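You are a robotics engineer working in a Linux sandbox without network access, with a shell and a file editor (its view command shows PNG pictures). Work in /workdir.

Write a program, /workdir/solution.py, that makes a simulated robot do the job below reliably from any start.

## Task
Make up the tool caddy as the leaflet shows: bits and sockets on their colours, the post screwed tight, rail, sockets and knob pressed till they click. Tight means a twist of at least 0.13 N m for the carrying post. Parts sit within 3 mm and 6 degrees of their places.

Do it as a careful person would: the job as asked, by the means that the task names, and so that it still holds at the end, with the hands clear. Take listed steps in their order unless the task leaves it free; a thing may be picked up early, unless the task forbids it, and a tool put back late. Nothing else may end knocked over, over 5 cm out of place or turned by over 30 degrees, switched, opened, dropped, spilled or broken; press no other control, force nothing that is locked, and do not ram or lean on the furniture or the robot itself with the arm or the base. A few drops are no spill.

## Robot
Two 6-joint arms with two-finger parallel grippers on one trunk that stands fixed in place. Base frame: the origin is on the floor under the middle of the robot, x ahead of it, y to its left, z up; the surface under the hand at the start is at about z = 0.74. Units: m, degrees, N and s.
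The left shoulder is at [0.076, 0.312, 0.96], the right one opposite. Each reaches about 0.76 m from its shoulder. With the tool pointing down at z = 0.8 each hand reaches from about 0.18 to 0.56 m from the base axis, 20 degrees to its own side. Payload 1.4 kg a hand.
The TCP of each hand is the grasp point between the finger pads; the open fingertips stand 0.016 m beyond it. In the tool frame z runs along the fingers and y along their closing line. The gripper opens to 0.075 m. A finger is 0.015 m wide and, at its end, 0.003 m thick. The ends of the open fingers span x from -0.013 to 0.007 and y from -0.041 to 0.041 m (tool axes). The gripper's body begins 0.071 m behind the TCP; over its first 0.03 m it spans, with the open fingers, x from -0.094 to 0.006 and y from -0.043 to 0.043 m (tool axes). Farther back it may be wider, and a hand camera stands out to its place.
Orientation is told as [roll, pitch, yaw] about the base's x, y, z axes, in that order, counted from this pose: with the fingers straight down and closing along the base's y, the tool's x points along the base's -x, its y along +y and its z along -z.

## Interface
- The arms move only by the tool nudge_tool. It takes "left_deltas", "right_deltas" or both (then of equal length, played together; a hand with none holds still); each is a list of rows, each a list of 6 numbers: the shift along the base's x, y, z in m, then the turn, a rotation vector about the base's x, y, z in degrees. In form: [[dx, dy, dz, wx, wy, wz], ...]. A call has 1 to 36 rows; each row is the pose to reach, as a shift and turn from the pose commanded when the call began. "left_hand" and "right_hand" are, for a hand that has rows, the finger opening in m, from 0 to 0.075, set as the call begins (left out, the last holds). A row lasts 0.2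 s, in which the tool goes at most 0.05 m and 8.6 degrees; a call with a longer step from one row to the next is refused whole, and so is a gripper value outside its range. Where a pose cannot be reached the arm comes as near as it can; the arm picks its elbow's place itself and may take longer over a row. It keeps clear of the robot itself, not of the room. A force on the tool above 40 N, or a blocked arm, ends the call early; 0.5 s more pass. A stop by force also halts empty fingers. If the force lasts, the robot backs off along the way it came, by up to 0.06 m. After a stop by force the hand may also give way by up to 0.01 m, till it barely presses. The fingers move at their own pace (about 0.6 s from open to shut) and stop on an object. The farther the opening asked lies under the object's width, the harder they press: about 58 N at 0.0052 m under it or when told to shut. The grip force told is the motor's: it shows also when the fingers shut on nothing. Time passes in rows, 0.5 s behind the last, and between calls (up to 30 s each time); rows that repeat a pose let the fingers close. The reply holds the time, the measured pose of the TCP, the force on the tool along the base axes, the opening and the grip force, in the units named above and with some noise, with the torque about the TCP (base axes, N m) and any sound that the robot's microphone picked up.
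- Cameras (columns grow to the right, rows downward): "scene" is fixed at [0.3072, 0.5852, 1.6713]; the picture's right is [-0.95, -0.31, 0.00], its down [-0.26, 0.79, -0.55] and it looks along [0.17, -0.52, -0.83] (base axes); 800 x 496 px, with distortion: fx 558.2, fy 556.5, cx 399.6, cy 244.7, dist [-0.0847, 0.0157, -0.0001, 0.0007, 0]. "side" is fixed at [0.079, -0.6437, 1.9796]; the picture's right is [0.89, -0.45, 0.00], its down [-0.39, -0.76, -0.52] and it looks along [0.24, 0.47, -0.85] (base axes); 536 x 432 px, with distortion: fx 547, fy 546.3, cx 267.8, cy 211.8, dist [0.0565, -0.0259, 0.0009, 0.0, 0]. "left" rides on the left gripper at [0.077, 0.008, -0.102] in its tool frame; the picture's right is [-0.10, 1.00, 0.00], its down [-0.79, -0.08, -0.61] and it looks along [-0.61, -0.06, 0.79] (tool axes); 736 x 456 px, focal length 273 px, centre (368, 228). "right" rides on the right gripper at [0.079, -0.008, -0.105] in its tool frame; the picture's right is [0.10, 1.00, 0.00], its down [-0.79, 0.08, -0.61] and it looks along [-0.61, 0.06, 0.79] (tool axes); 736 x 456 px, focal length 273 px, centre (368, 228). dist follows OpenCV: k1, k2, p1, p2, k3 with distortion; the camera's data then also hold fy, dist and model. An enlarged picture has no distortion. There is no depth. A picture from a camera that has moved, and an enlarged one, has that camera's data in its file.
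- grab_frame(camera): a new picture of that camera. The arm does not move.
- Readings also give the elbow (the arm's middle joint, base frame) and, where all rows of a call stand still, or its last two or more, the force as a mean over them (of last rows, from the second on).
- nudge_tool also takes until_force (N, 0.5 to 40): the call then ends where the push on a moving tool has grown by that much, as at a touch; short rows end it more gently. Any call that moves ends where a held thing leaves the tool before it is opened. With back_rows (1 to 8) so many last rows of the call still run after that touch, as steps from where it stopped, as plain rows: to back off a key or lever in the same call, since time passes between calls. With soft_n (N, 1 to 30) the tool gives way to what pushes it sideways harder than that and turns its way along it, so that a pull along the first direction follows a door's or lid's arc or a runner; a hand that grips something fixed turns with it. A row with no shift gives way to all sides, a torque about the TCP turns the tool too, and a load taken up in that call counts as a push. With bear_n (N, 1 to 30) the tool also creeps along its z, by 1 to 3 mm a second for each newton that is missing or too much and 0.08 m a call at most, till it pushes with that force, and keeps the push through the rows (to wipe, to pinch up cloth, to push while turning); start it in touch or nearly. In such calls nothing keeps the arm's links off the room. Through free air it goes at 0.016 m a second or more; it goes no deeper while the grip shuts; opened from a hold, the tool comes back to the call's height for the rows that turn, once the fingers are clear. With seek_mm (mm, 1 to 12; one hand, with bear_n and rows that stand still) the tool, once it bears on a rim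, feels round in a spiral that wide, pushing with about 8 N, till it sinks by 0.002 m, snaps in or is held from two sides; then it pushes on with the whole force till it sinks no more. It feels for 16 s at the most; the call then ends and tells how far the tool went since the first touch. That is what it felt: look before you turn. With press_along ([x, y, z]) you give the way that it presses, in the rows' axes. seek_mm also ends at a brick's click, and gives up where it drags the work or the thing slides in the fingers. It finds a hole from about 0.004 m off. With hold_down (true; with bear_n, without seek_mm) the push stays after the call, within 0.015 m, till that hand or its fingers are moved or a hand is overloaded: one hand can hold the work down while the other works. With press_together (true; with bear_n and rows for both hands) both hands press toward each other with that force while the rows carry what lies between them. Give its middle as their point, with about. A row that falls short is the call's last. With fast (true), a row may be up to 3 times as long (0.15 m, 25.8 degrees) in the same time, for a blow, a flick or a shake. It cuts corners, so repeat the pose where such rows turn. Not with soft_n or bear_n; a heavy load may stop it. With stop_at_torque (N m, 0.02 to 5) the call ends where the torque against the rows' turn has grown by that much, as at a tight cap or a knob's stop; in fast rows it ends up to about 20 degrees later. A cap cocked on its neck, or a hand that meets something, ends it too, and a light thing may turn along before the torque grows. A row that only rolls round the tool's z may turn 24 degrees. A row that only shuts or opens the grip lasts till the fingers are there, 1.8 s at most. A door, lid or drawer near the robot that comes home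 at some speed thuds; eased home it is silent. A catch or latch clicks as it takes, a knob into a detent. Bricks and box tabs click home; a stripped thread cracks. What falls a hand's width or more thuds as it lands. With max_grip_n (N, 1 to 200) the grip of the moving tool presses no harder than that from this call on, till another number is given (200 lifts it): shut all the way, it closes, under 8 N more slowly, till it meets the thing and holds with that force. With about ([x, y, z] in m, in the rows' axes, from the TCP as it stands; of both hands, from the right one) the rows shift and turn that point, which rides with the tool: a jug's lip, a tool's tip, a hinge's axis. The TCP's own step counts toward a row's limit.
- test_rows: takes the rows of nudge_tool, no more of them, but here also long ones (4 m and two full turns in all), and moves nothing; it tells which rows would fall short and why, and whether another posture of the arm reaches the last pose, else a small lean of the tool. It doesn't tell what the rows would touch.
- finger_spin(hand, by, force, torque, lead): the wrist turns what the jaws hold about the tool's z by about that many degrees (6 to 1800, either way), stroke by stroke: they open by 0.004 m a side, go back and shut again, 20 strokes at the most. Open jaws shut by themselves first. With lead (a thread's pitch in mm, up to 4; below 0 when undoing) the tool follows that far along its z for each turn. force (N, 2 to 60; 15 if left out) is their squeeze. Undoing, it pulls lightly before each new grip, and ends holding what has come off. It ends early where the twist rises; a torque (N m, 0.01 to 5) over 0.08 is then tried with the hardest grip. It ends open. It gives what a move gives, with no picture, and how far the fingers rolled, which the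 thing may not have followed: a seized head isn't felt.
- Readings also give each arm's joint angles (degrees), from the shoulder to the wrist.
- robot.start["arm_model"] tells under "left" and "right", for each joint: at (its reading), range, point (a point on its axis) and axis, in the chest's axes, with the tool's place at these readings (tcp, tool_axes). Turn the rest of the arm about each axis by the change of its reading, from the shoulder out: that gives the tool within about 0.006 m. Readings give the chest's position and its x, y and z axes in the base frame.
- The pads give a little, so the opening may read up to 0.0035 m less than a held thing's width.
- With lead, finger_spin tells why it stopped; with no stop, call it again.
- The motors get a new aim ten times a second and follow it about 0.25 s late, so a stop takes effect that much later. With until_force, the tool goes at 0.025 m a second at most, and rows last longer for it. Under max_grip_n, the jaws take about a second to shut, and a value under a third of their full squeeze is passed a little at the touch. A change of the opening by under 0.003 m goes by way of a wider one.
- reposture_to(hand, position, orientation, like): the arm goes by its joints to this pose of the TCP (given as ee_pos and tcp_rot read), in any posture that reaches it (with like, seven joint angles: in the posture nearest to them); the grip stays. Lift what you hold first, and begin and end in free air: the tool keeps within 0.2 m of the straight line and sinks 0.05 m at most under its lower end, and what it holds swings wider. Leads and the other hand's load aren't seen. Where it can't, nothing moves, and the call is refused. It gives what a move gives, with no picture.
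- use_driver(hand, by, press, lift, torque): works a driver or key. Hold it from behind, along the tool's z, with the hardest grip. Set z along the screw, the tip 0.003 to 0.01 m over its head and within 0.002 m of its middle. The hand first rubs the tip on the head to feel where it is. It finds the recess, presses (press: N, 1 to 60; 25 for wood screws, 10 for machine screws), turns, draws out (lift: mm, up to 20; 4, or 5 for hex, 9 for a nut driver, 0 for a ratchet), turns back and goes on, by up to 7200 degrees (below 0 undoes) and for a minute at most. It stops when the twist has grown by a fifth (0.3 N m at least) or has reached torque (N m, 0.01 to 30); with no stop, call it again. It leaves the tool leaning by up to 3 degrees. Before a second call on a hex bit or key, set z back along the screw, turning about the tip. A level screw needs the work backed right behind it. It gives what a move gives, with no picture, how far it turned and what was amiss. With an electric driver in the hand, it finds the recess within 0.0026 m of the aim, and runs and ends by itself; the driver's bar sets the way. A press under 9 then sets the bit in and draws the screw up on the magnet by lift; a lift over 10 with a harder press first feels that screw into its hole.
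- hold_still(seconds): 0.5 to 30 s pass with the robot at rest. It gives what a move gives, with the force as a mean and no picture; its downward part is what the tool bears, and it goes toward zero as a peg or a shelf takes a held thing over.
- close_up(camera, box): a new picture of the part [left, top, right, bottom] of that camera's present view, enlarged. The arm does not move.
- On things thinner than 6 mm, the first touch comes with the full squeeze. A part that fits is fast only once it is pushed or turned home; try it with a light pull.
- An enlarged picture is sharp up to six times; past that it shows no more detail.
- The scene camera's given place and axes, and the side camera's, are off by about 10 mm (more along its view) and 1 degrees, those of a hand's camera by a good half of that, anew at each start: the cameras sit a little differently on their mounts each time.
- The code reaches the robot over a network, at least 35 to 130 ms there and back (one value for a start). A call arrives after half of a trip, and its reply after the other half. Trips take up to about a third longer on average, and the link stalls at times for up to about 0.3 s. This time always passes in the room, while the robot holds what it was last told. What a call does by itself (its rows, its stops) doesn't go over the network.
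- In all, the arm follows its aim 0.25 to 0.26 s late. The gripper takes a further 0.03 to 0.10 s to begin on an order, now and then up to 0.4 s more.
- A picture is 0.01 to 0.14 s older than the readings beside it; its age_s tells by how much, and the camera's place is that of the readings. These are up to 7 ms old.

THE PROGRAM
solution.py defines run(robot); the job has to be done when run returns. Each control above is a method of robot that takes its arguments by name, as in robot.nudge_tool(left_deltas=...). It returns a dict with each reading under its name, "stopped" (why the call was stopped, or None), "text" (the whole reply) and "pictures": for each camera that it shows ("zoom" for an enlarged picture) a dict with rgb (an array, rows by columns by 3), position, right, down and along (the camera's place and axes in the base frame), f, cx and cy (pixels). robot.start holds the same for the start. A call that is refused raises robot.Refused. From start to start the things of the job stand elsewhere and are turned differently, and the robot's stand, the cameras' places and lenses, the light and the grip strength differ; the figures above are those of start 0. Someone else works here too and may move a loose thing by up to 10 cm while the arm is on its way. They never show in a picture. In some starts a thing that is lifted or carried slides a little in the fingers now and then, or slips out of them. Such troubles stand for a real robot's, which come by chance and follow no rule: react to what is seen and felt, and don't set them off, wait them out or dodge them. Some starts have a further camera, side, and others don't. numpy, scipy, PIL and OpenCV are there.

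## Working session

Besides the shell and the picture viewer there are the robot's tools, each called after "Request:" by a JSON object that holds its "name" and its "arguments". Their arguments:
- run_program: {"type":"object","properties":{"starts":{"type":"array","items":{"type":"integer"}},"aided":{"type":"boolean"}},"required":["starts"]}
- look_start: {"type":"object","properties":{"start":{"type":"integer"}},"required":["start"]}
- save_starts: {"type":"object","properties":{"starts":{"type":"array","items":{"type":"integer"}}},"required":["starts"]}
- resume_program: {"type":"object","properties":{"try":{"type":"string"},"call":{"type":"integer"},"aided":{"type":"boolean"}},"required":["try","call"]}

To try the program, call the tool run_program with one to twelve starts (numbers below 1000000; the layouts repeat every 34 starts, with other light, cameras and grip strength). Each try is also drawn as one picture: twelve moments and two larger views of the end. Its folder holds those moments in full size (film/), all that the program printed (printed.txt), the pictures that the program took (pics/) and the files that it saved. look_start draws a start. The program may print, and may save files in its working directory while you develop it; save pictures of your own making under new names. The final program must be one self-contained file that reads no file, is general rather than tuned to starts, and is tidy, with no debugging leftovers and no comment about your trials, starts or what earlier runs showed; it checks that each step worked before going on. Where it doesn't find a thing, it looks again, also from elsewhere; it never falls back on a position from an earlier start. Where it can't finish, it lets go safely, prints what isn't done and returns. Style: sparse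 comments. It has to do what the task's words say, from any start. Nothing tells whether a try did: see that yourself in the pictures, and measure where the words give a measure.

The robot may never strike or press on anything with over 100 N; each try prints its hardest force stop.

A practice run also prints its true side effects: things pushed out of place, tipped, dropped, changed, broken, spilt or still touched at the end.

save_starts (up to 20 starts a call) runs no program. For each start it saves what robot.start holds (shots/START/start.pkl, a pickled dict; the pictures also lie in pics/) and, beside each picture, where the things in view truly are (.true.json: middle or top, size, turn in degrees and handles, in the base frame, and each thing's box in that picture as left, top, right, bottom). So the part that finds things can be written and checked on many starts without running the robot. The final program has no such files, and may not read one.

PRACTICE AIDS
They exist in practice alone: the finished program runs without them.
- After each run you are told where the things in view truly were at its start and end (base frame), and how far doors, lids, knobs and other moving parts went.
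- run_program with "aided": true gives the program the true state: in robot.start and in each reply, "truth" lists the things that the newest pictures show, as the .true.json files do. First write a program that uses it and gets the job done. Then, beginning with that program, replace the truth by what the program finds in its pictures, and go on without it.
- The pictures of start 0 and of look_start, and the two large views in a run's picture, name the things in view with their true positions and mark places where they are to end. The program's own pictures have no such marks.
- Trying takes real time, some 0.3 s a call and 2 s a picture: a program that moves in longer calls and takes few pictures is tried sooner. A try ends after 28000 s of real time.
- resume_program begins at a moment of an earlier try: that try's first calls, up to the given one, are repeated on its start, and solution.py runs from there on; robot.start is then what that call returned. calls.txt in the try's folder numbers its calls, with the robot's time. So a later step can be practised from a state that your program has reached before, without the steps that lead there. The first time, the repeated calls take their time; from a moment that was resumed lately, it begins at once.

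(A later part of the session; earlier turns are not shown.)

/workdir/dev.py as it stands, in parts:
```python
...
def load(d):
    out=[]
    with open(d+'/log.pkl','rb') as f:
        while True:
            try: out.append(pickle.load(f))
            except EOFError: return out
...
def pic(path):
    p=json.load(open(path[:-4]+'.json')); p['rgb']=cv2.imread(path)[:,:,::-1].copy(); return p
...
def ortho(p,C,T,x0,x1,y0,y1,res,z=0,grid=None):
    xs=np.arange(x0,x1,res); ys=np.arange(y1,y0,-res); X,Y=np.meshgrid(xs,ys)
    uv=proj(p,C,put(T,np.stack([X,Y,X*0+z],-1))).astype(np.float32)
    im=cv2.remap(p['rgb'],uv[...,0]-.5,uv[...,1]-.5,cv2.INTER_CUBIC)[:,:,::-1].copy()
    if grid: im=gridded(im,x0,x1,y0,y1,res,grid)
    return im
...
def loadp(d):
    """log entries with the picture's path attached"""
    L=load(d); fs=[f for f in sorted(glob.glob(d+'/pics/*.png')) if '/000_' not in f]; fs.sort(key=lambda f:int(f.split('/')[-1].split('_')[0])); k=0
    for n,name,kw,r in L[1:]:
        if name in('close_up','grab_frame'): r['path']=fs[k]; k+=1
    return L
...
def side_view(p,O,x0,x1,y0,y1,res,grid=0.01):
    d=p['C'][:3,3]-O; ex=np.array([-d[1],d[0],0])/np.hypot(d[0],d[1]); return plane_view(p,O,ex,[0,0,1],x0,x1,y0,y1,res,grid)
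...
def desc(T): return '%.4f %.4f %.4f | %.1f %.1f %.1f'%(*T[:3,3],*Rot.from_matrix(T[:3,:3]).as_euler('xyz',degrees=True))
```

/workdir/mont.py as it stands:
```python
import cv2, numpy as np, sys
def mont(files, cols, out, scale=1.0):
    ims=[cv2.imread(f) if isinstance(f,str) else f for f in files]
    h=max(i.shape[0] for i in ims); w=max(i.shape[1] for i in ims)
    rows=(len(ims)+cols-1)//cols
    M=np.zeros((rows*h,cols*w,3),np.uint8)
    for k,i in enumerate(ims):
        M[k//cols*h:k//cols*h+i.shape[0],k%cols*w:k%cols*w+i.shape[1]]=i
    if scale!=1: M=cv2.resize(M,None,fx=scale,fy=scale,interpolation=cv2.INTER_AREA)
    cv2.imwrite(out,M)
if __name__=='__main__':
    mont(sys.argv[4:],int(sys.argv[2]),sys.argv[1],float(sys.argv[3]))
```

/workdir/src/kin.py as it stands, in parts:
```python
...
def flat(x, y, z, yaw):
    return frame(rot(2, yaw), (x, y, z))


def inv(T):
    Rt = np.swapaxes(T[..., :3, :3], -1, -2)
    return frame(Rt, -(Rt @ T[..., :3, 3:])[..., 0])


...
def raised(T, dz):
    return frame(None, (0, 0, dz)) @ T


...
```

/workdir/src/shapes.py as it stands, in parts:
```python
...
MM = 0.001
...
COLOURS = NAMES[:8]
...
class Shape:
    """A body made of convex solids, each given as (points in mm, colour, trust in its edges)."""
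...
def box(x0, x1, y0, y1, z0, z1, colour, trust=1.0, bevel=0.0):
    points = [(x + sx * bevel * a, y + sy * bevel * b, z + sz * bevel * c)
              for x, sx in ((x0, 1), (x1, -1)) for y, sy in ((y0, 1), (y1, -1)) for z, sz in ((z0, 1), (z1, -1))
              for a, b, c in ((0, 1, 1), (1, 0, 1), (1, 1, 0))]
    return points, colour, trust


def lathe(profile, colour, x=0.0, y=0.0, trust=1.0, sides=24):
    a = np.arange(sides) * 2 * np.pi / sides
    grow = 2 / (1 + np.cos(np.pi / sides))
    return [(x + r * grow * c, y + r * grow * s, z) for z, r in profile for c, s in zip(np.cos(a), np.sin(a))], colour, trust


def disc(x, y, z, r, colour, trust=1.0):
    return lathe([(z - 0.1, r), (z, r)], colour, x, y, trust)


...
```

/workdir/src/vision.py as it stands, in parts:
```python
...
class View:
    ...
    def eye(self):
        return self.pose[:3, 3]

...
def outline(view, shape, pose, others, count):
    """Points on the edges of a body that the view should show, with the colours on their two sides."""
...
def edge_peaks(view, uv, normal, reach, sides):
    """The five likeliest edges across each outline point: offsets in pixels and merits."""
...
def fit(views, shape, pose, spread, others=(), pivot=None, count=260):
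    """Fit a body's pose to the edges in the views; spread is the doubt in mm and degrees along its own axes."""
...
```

View /workdir/v/a.png

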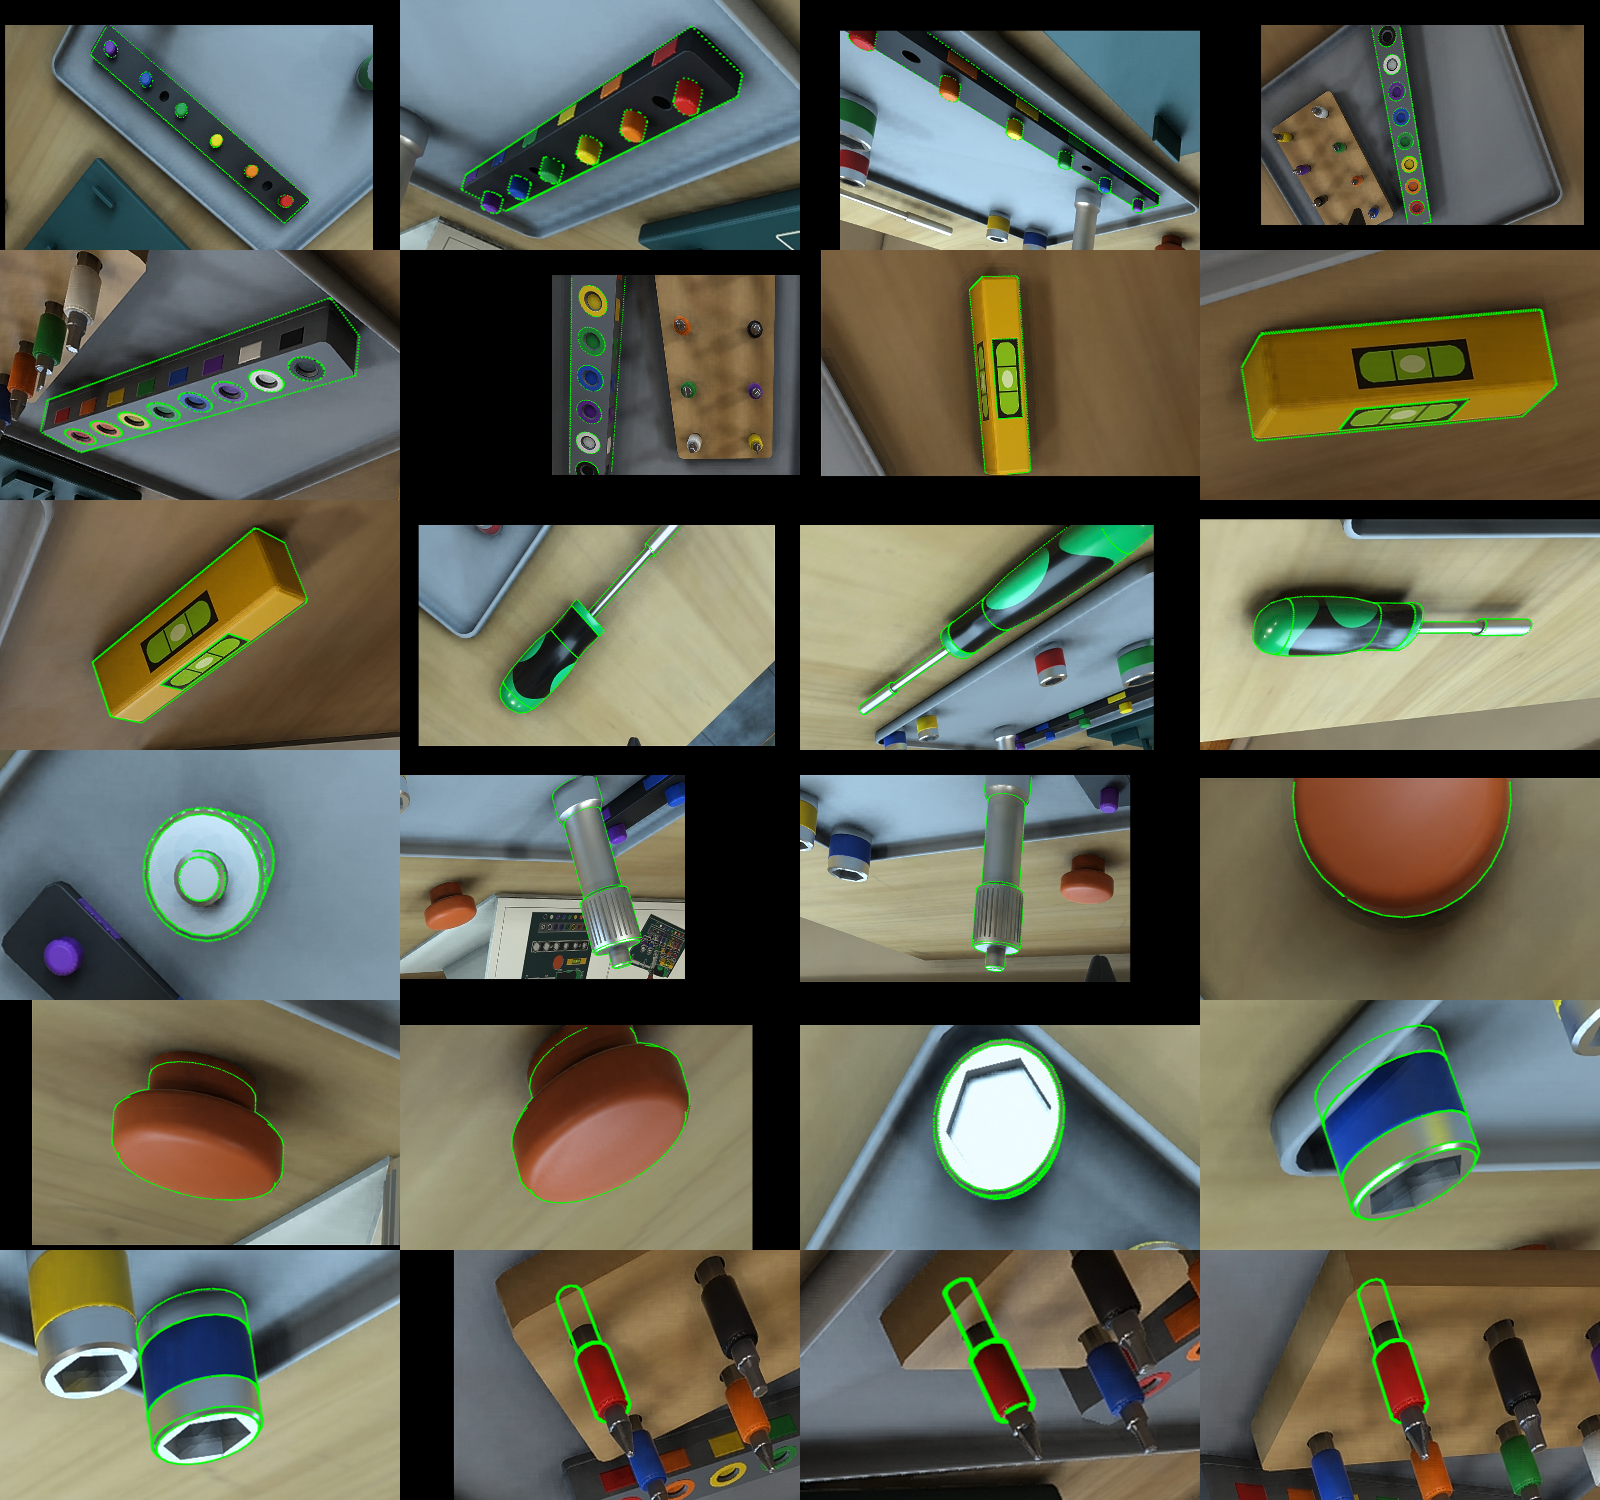

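```bash
cd /workdir; cat > dims.py <<'EOF'
from dev import *
from vision import *
from parts import *
from mont import mont
P=pickle.load(open('P7.pkl','rb')); V={k:View(p,p['C']) for k,p in P.items()}
d=np.radians
def sharp(view,S,T,others=(),count=500,sig=.2):
    local,uv,n,sc,sides,tr=outline(view,S,T,others,count)
    if len(uv)<4: return 0,0
    off,m=edge_peaks(view,uv,n,1.2*MM*sc+1,sides)
    return (np.minimum(m/.6,1)/(1+(off/np.hypot(sig*MM*sc,.4)[:,None])**2)).max(1).sum(),len(uv)
def tune(fn,p,views,T,refit=True,rounds=3,others=(),spread=(1.5,1.5,1.5,.3,.3,.5),steps=(1,.5,.25,.125)):
    p=dict(p); S=Shape(fn(**p))
    Ts=[fit([v],S,T,np.array(spread)*1.5).pose if refit else T for v in views]
    def sc(p):
        S=Shape(fn(**p)); a=np.array([sharp(v,S,t,others) for v,t in zip(views,Ts)]); return a[:,0].sum()/max(a[:,1].sum(),1)
    best=sc(p)
    for st in steps:
        for _ in range(2):
            for k in p:
                for sg in (1,-1):
                    while True:
                        q=dict(p); q[k]+=sg*st; s=sc(q)
                        if s>best: best,p=s,q
                        else: break
            if refit: S=Shape(fn(**p)); Ts=[fit([v],S,T,spread).pose for v in views]; best=sc(p)
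    print(fn.__name__,'%.2f'%best,p); return p,Ts
EOF
cat > t2.py <<'EOF'
from dims import *
def rail(pitch,r,h,c,x0): return [box(-105,105,-12,12,0,h,'black',1,.5)]+[lathe([(h,r),(19-c,r),(19,r-c)],k,x0+(i-2.5)*pitch) for i,k in enumerate(COLOURS[:6])]
tune(rail,dict(pitch=36.5,r=4.5,h=10,c=1,x0=0),[V[k] for k in (4,8,11)],flat(.518,-.169,.744,0),steps=(.5,.25,.125))
def holder(r,ri): return [box(-95,95,-12,12,0,20,'grey',1,.4)]+[s for k,x in BIT_X.items() for s in (disc(x,0,20.1,r,k),disc(x,0,20.2,ri,'mixed'))]
tune(holder,dict(r=7.75,ri=5),[V[k] for k in (91,98,101)],flat(.539,.317,.744,d(74.3)),steps=(.25,.125))
for c,ks,T in [('blue',(36,39,43),flat(.6255,-.3505,.744,0)),('yellow',(36,43,50),flat(.582,-.345,.744,0)),('red',(46,50,53),flat(.466,-.335,.744,0)),('green',(46,50,53),flat(.446,-.262,.744,0))]:
    def sock(r,z0,z1,ch): return [lathe([(0,r),(z0,r)],'steel'),lathe([(z0,r+.1),(z1,r+.1)],c),lathe([(z1,r),(28-ch,r),(28,r-ch)],'steel')]
    T=fit([V[k] for k in ks],Shape(socket_solids(c)),T,[4,4,.5,.1,.1,.1]).pose
    print(c,desc(T)); tune(sock,dict(r=SOCKET_R[c],z0=6,z1=20,ch=.8),[V[k] for k in ks],T,spread=(1,1,.7,.2,.2,.1),steps=(.5,.25,.125))
def bit(r,z0,z1,ch): return [lathe([(13,3.4),(z0,3.4)],'steel'),lathe([(z0,r-ch),(z0+ch,r),(z1-ch,r),(z1,r-ch)],'red'),lathe([(z1,3),(41,3),(50,1.5)],'steel',trust=0)]
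tune(bit,dict(r=4.75,z0=18,z1=36,ch=.8),[V[k] for k in (94,105,108)],flat(.433,.26,.744,0),spread=(1,1,.5,.2,.2,.1),steps=(.5,.25,.125))
def knob(r0,z0,r,z1,z2,r3,z3,r4,z4,r1): return [lathe([(0,r0),(z0,r0)],'brick'),lathe([(z0,r1),(z1,r),(z2,r),(z3,r3),(z4,r4)],'brick',sides=32)]
tune(knob,dict(r0=12,z0=10,r=19,z1=12,z2=19,r3=17.5,z3=22,r4=10,z4=24.5,r1=17.5),[V[k] for k in (25,29,32,18,22)],flat(.7136,-.22,.74,0),spread=(1,1,.5,.2,.2,.1),steps=(.5,.25))
def post(r0,z0,z1,r1,z2,z3,r2,z4,r3,z5): return [lathe([(0,r0),(z0,r0),(z1,r1)],'steel'),lathe([(z1,r1),(z2,r1)],'steel'),lathe([(z2,r1),(z3,r2),(z4-1,r2),(z4,r2-1)],'steel'),lathe([(z4,r3),(z5-1,r3),(z5,r3-1)],'steel')]
tune(post,dict(r0=11,z0=12,z1=17,r1=9,z2=60,z3=62,r2=11.3,z4=90,r3=4.5,z5=100),[V[k] for k in (15,18,22,8,11)],flat(.593,-.217,.744,0),spread=(1,1,.5,.2,.2,.1),steps=(.5,.25))
EOF
cat > t3.py <<'EOF'
from dims import *
B=flat(.485,.031,.74,d(-95)); S=Shape(base_solids())
vs=[V[k] for k in (78,81,85,122,126,129,133,136,140)]
for o in pickle.load(open('cal6.pkl','rb'))[:12]:
    p=pic([r['path'] for n,(_,a,b,r) in enumerate(loadp('runs/006_start0')) if n==o['n']][0]); vs.append(View(p,raised(B,.016)@o['Cb']))
for v in vs:
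    f=fit([v],S,B,[2,2,2,.3,.3,.5],count=400); v.pose=inv(f.pose)@v.pose; print('%.2f'%f.support,end=' ')
I=np.eye(4); kw=dict(refit=False,steps=(1,.5,.25))
def plate(x0,x1,y0,y1,b): return [box(x0,x1,y0,y1,0,16,'teal',1,b)]
tune(plate,dict(x0=-125,x1=125,y0=-98,y1=98,b=1.3),vs,I,**kw)
def pin(x,y,r,h): return [lathe([(16,r),(15.3+h,r),(16+h,r-.7)],'steel',x,y)]
for q in [dict(x=0,y=28,r=4,h=13),dict(x=-72,y=-14,r=3,h=7),dict(x=36.5,y=-14,r=3,h=7)]: tune(pin,q,vs,I,**kw)
def pocket(x,y,a,b,t,h,g): return [box(x+min(s*g,s*a),x+max(s*g,s*a),y+min(u*b,u*(b+t)),y+max(u*b,u*(b+t)),16,16+h,'steel') for s in(1,-1) for u in (1,-1)]+[box(x+min(s*a,s*(a+t)),x+max(s*a,s*(a+t)),y-b-t,y+b+t,16,16+h,'steel') for s in (1,-1)]
tune(pocket,dict(x=0,y=-62,a=96,b=13,t=2.5,h=8,g=20),vs,I,**kw)
tune(pocket,dict(x=-71,y=28,a=38.5,b=9,t=2.5,h=8,g=15),vs,I,**kw)
def tabs(x,y,w,b,t,h): return [box(x-w,x+w,y+min(u*b,u*(b+t)),y+max(u*b,u*(b+t)),16,16+h,'steel') for u in(1,-1)]
for q in [dict(x=-82,y=70,w=5,b=19,t=2.5,h=14),dict(x=-14,y=70,w=5,b=19,t=2.5,h=14),dict(x=36,y=70,w=5,b=5.5,t=2.5,h=16)]: tune(tabs,q,vs,I,**kw)
def stops(x,y,a,w,t,h): return [box(x+min(u*a,u*(a+t)),x+max(u*a,u*(a+t)),y-w,y+w,16,16+h,'steel') for u in(1,-1)]
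tune(stops,dict(x=0,y=70,a=104.5,w=12,t=2.5,h=18),vs,I,**kw)
pickle.dump(vs[:9],open('vs.pkl','wb'))
EOF
export OMP_NUM_THREADS=1; (python3 t2.py > t2.out 2>&1 &) ; python3 t3.py; sleep 5; cat t2.out
```

```text
0.93 0.91 0.93 0.90 0.92 0.91 0.98 0.89 0.90 0.89 0.85 0.79 0.70 0.89 0.79 0.74 0.86 0.74 0.77 0.65 0.83 plate 0.45 {'x0': -124.5, 'x1': 125, 'y0': -95.25, 'y1': 97.75, 'b': 1.3}
pin 0.38 {'x': 1, 'y': 28.5, 'r': 3, 'h': 11.75}
pin 0.49 {'x': -72.25, 'y': -13.75, 'r': 2.75, 'h': 7.5}
pin 0.48 {'x': 36.0, 'y': -13.75, 'r': 2.75, 'h': 7.75}
pocket 0.49 {'x': 0, 'y': -62, 'a': 96, 'b': 13, 't': 2.5, 'h': 6.75, 'g': 20.25}
pocket 0.40 {'x': -72, 'y': 28, 'a': 38.25, 'b': 8.75, 't': 2.75, 'h': 7, 'g': 14}
tabs 0.26 {'x': -83, 'y': 70, 'w': 5, 'b': 18.75, 't': 2.75, 'h': 12.5}
tabs 0.32 {'x': -13.25, 'y': 70.0, 'w': 5, 'b': 19.0, 't': 2.0, 'h': 12.5}
tabs 0.30 {'x': 35, 'y': 69.75, 'w': 5, 'b': 5.5, 't': 2.5, 'h': 17}
stops 0.24 {'x': 1, 'y': 69.25, 'a': 104.5, 'w': 12, 't': 1.5, 'h': 15}
rail 0.55 {'pitch': 36.375, 'r': 4.375, 'h': 10, 'c': 1.125, 'x0': 0}
holder 0.71 {'r': 7.75, 'ri': 5}
blue 0.6255 -0.3503 0.7440 | -0.0 -0.0 -0.0
sock 0.73 {'r': 12.0, 'z0': 6, 'z1': 20, 'ch': 0.8}
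yellow 0.5799 -0.3436 0.7449 | -0.0 -0.0 -0.0
sock 0.74 {'r': 9.6, 'z0': 6.125, 'z1': 20, 'ch': 0.8}
red 0.4654 -0.3338 0.7438 | -0.0 0.0 -0.0
sock 0.75 {'r': 8.5, 'z0': 6, 'z1': 20, 'ch': 0.8}
green 0.4464 -0.2609 0.7432 | 0.0 0.0 0.0
sock 0.67 {'r': 10.875, 'z0': 6.125, 'z1': 20.125, 'ch': 0.675}
bit 0.74 {'r': 4.625, 'z0': 18, 'z1': 36.125, 'ch': 0.925}
knob 0.56 {'r0': 12, 'z0': 10, 'r': 19, 'z1': 11.5, 'z2': 20.25, 'r3': 17.75, 'z3': 22, 'r4': 10.0, 'z4': 25.5, 'r1': 17.5}
post 0.56 {'r0': 11, 'z0': 13.0, 'z1': 18.0, 'r1': 9, 'z2': 60, 'z3': 62, 'r2': 11.3, 'z4': 90, 'r3': 4.5, 'z5': 100}
```

```bash
cd /workdir; cat > t4.py <<'EOF'
from dims import *
vs=pickle.load(open('vs.pkl','rb'))
def pv(v,T,z,x0,x1,y0,y1,res,g=.01):
    p=dict(rgb=v.rgb,f=v.f,cx=v.centre[0],cy=v.centre[1]); return ortho(p,v.pose,T,x0,x1,y0,y1,res,z,g)
S=Shape([box(-105,105,-12,12,0,10,'black',1,.5)])
rows=[]
for k in (4,8):
    T=fit([V[k]],Shape(rail_solids()),flat(.518,-.169,.744,0),[3,3,3,.3,.3,.5]).pose
    if k==4: T=fit([V[k]],S,T,[1,1,2,.2,.2,.3]).pose
    for z in (.010,.019): rows.append(pv(V[k],T,z,-.11,.11,-.015,.015,.00014))
I=np.eye(4)
r=[]
for i in (0,1,2,3,4,5):
    r.append(np.hstack([pv(vs[i],I,z,-.012,.012,.016,.04,.000185,.004) for z in (.016,.029)]))
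r=np.hstack(r); W=rows[0].shape[1]; rows.append(cv2.resize(r,(W,r.shape[0])))
r=np.hstack([side_view(dict(rgb=vs[i].rgb,f=vs[i].f,cx=vs[i].centre[0],cy=vs[i].centre[1],C=vs[i].pose),np.array([x,y,.016]),-.01,.01,-.005,.018,.0001,.004) for i,x,y in [(1,0,.028),(2,0,.028),(4,0,.028),(5,0,.028),(1,.036,-.014),(2,.036,-.014),(4,-.072,-.014),(5,-.072,-.014)]])
rows.append(cv2.resize(r,(W,r.shape[0])))
cv2.imwrite('v/a.png',np.vstack(rows))
EOF
python3 t4.py
```

```text
(no output)
```

View /workdir/v/a.png

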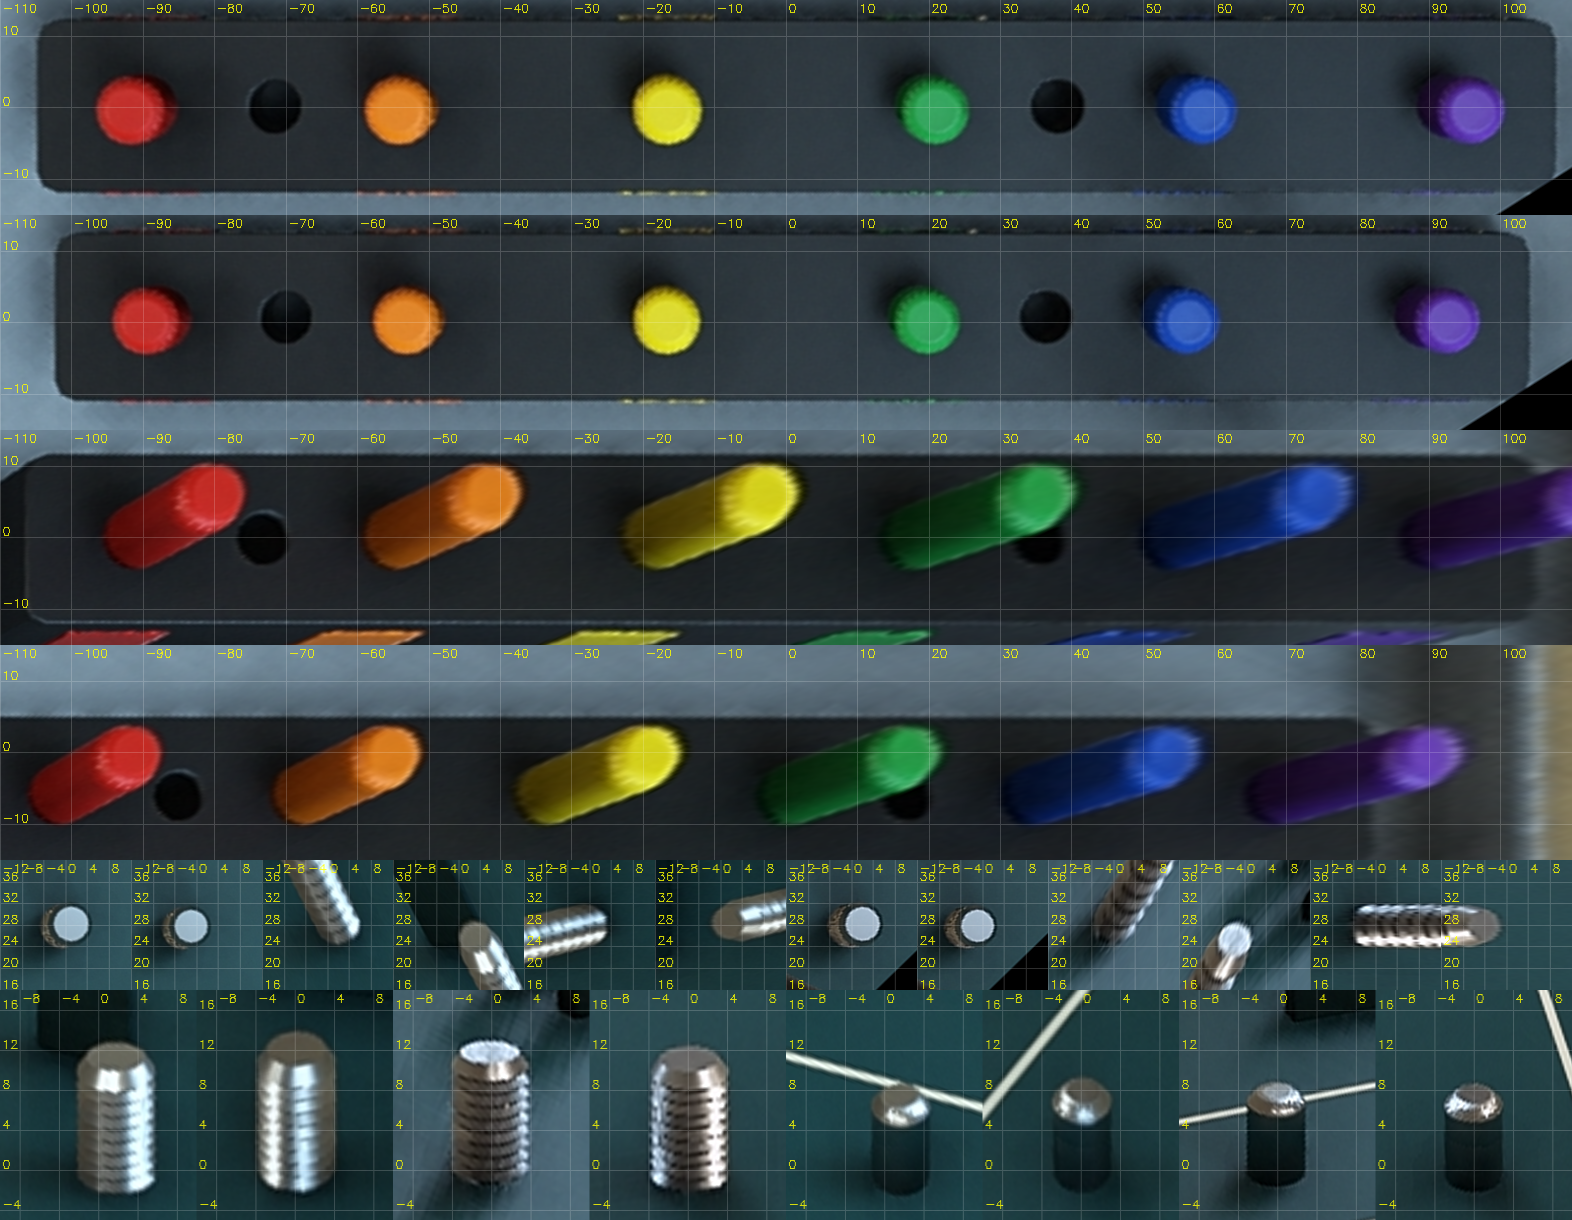

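```bash
cd /workdir && ls -la . src runs v | head -120 && cat src/kin.py
```

```text
.:
total 95924
drwxr-xr-x  9 agent agent     4096 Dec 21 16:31 .
drwxr-xr-x 22 root  root      4096 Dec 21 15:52 ..
-rw-r--r--  1 agent agent 52403467 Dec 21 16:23 P7.pkl
drwxr-xr-x  2 agent agent     4096 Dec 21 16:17 __pycache__
-rw-r--r--  1 agent agent     4167 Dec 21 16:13 cal0.py
-rw-r--r--  1 agent agent     1711 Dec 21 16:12 cal1.py
-rw-r--r--  1 agent agent     1038 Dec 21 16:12 cal2.py
-rw-r--r--  1 agent agent     2087 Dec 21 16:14 cal3.py
-rw-r--r--  1 agent agent     1540 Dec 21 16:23 cal4.py
-rw-r--r--  1 agent agent   401071 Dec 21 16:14 cal6.pkl
-rw-r--r--  1 agent agent     3881 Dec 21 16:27 dev.py
-rw-r--r--  1 agent agent     1250 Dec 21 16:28 dims.py
-rw-r--r--  1 agent agent      586 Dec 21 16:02 mont.py
drwxr-xr-x  2 agent agent     4096 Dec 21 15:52 pics
drwxr-xr-x  7 agent agent     4096 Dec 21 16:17 runs
drwxr-xr-x 36 agent agent     4096 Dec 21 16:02 shots
-rw-r--r--  1 agent agent     2585 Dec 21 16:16 solution.py
drwxr-xr-x  3 agent agent     4096 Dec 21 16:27 src
drwxr-xr-x  3 agent agent     4096 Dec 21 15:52 start0
-rw-r--r--  1 agent agent     1069 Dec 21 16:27 t1.py
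-rw-r--r--  1 agent agent      800 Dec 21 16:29 t2.out
-rw-r--r--  1 agent agent     2127 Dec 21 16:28 t2.py
-rw-r--r--  1 agent agent     1653 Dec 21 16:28 t3.py
-rw-r--r--  1 agent agent     1062 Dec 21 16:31 t4.py
-rw-r--r--  1 agent agent      265 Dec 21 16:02 truth.py
drwxr-xr-x  2 agent agent     4096 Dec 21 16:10 v
-rw-r--r--  1 agent agent 45311946 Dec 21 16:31 vs.pkl

runs:
total 28
drwxr-xr-x 7 agent agent 4096 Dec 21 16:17 .
drwxr-xr-x 9 agent agent 4096 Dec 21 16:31 ..
drwxr-xr-x 4 agent agent 4096 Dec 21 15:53 001_start0
drwxr-xr-x 4 agent agent 4096 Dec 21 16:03 004_start1
drwxr-xr-x 4 agent agent 4096 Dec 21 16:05 005_start34
drwxr-xr-x 4 agent agent 4096 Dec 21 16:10 006_start0
drwxr-xr-x 4 agent agent 4096 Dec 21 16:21 007_start0

src:
total 44
drwxr-xr-x 3 agent agent 4096 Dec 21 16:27 .
drwxr-xr-x 9 agent agent 4096 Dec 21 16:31 ..
drwxr-xr-x 2 agent agent 4096 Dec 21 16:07 __pycache__
-rw-r--r-- 1 agent agent 3782 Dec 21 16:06 kin.py
-rw-r--r-- 1 agent agent  686 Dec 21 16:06 kin0.py
-rw-r--r-- 1 agent agent 2695 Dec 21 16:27 parts.py
-rw-r--r-- 1 agent agent 4817 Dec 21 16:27 shapes.py
-rw-r--r-- 1 agent agent 9092 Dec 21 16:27 vision.py

v:
total 4836
drwxr-xr-x 2 agent agent    4096 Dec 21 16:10 .
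drwxr-xr-x 9 agent agent    4096 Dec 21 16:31 ..
-rw-r--r-- 1 agent agent 1929620 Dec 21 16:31 a.png
-rw-r--r-- 1 agent agent 3007954 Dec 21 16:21 m1.png
import numpy as np
from scipy.spatial.transform import Rotation as Rot

DOWN = np.diag([-1.0, 1.0, -1.0])
ARM_Y = {'left': 0.3, 'right': -0.3}
UPPER, FORE, BEND = 0.264, np.hypot(0.245, 0.06), np.arctan2(0.06, 0.245)
WRIST, TOOL = 0.074, np.array([0.044, 0.0, 0.1663])
Q_LO = np.radians([-140, -88, 2, -88, -88, -118])
Q_HI = np.radians([140, 118, 175, 88, 88, 118])


def rot(axis, a):
    a = np.asarray(a, float)
    R = np.zeros(a.shape + (3, 3))
    i, j = (axis + 1) % 3, (axis + 2) % 3
    R[..., axis, axis] = 1
    R[..., i, i] = R[..., j, j] = np.cos(a)
    R[..., j, i] = np.sin(a)
    R[..., i, j] = -np.sin(a)
    return R


def frame(R=None, p=(0, 0, 0)):
    R = np.eye(3) if R is None else np.asarray(R)
    p = np.asarray(p, float)
    T = np.zeros(np.broadcast_shapes(R.shape[:-2], p.shape[:-1]) + (4, 4))
    T[..., :3, :3], T[..., :3, 3], T[..., 3, 3] = R, p, 1
    return T


def flat(x, y, z, yaw):
    return frame(rot(2, yaw), (x, y, z))


def inv(T):
    Rt = np.swapaxes(T[..., :3, :3], -1, -2)
    return frame(Rt, -(Rt @ T[..., :3, 3:])[..., 0])


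def put(T, pts):
    return np.asarray(pts, float) @ np.swapaxes(T[..., :3, :3], -1, -2) + (T[..., None, :3, 3] if T.ndim > 2 else T[:3, 3])


def turn(v):
    return Rot.from_rotvec(v).as_matrix()


def turn_of(R):
    return Rot.from_matrix(R).as_rotvec()


def twist(v):
    return frame(turn(v[3:6]), v[:3])


def yaw_of(T):
    return np.arctan2(T[1, 0], T[0, 0])


def wrap(a):
    return (a + np.pi) % (2 * np.pi) - np.pi


def raised(T, dz):
    return frame(None, (0, 0, dz)) @ T


def links(hand, q):
    q = np.asarray(q, float)
    R1 = rot(2, q[..., 0])
    R2 = R1 @ rot(1, q[..., 1])
    R3 = R2 @ rot(1, q[..., 2] - np.pi / 2)
    R4 = R3 @ rot(1, q[..., 3] - np.pi / 2)
    R5 = R4 @ rot(0, q[..., 4])
    R6 = R5 @ rot(2, q[..., 5]) @ DOWN
    shoulder = np.array([0.06, ARM_Y[hand], 0.96]) + 0.02 * R1[..., 0]
    elbow = shoulder + UPPER * R2[..., 2]
    knuckle = elbow + R3 @ np.array([0.245, 0, 0.06])
    wrist = knuckle - WRIST * R4[..., 2]
    return (shoulder, elbow, knuckle, wrist), (R1, R2, R3, R4, R5), frame(R6, wrist + R6 @ TOOL)


def forward(hand, q):
    return links(hand, q)[2]


def solve(hand, T):
    """Joint angles for tool poses, and how far (rad) each stays from the nearest limit."""
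    R = T[..., :3, :3]
    w = T[..., :3, 3] - R @ TOOL - np.array([0.06, ARM_Y[hand], 0.96])
    a1 = np.arctan2(w[..., 1], w[..., 0])
    M = rot(2, -a1) @ R @ DOWN
    pitch = np.arctan2(M[..., 0, 2], M[..., 2, 2])
    a5 = -np.arcsin(np.clip(M[..., 1, 2], -1, 1))
    a6 = np.arctan2(M[..., 1, 0], M[..., 1, 1])
    r = np.hypot(w[..., 0], w[..., 1]) - 0.02 + WRIST * np.sin(pitch)
    z = w[..., 2] + WRIST * np.cos(pitch)
    c = (r * r + z * z - UPPER ** 2 - FORE ** 2) / (2 * UPPER * FORE)
    e = np.arccos(np.clip(c, -1, 1))
    a2 = np.arctan2(r, z) - np.arctan2(FORE * np.sin(e), UPPER + FORE * np.cos(e))
    a3 = e + BEND
    q = np.stack([a1, a2, a3, pitch + np.pi - a2 - a3, a5, a6], -1)
    room = np.minimum(q - Q_LO, Q_HI - q).min(-1)
    return q, np.minimum(room, np.where(c < 1, e - 0.25, 0.75 - c))


def read_pose(reply, hand):
    return frame(Rot.from_euler('xyz', reply[hand + '_tcp_rot'], degrees=True).as_matrix() @ DOWN, reply[hand + '_ee_pos'])


def read_joints(reply, hand):
    j = np.radians(reply[hand + '_joint angles'])
    s = 1 if hand == 'right' else -1
    return np.array([s * j[0], j[1], j[3], j[4], s * (np.pi / 2 - j[5]), -s * j[6]])


def angles(T):
    return Rot.from_matrix(T[:3, :3] @ DOWN).as_euler('xyz', degrees=True)


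def aim(yaw, lean=0.0, roll=0.0):
    """Tool axes for a heading, leant about the closing line and rolled about the tool's x."""
    return rot(2, yaw) @ rot(0, roll) @ rot(1, -np.asarray(lean)) @ DOWN
```

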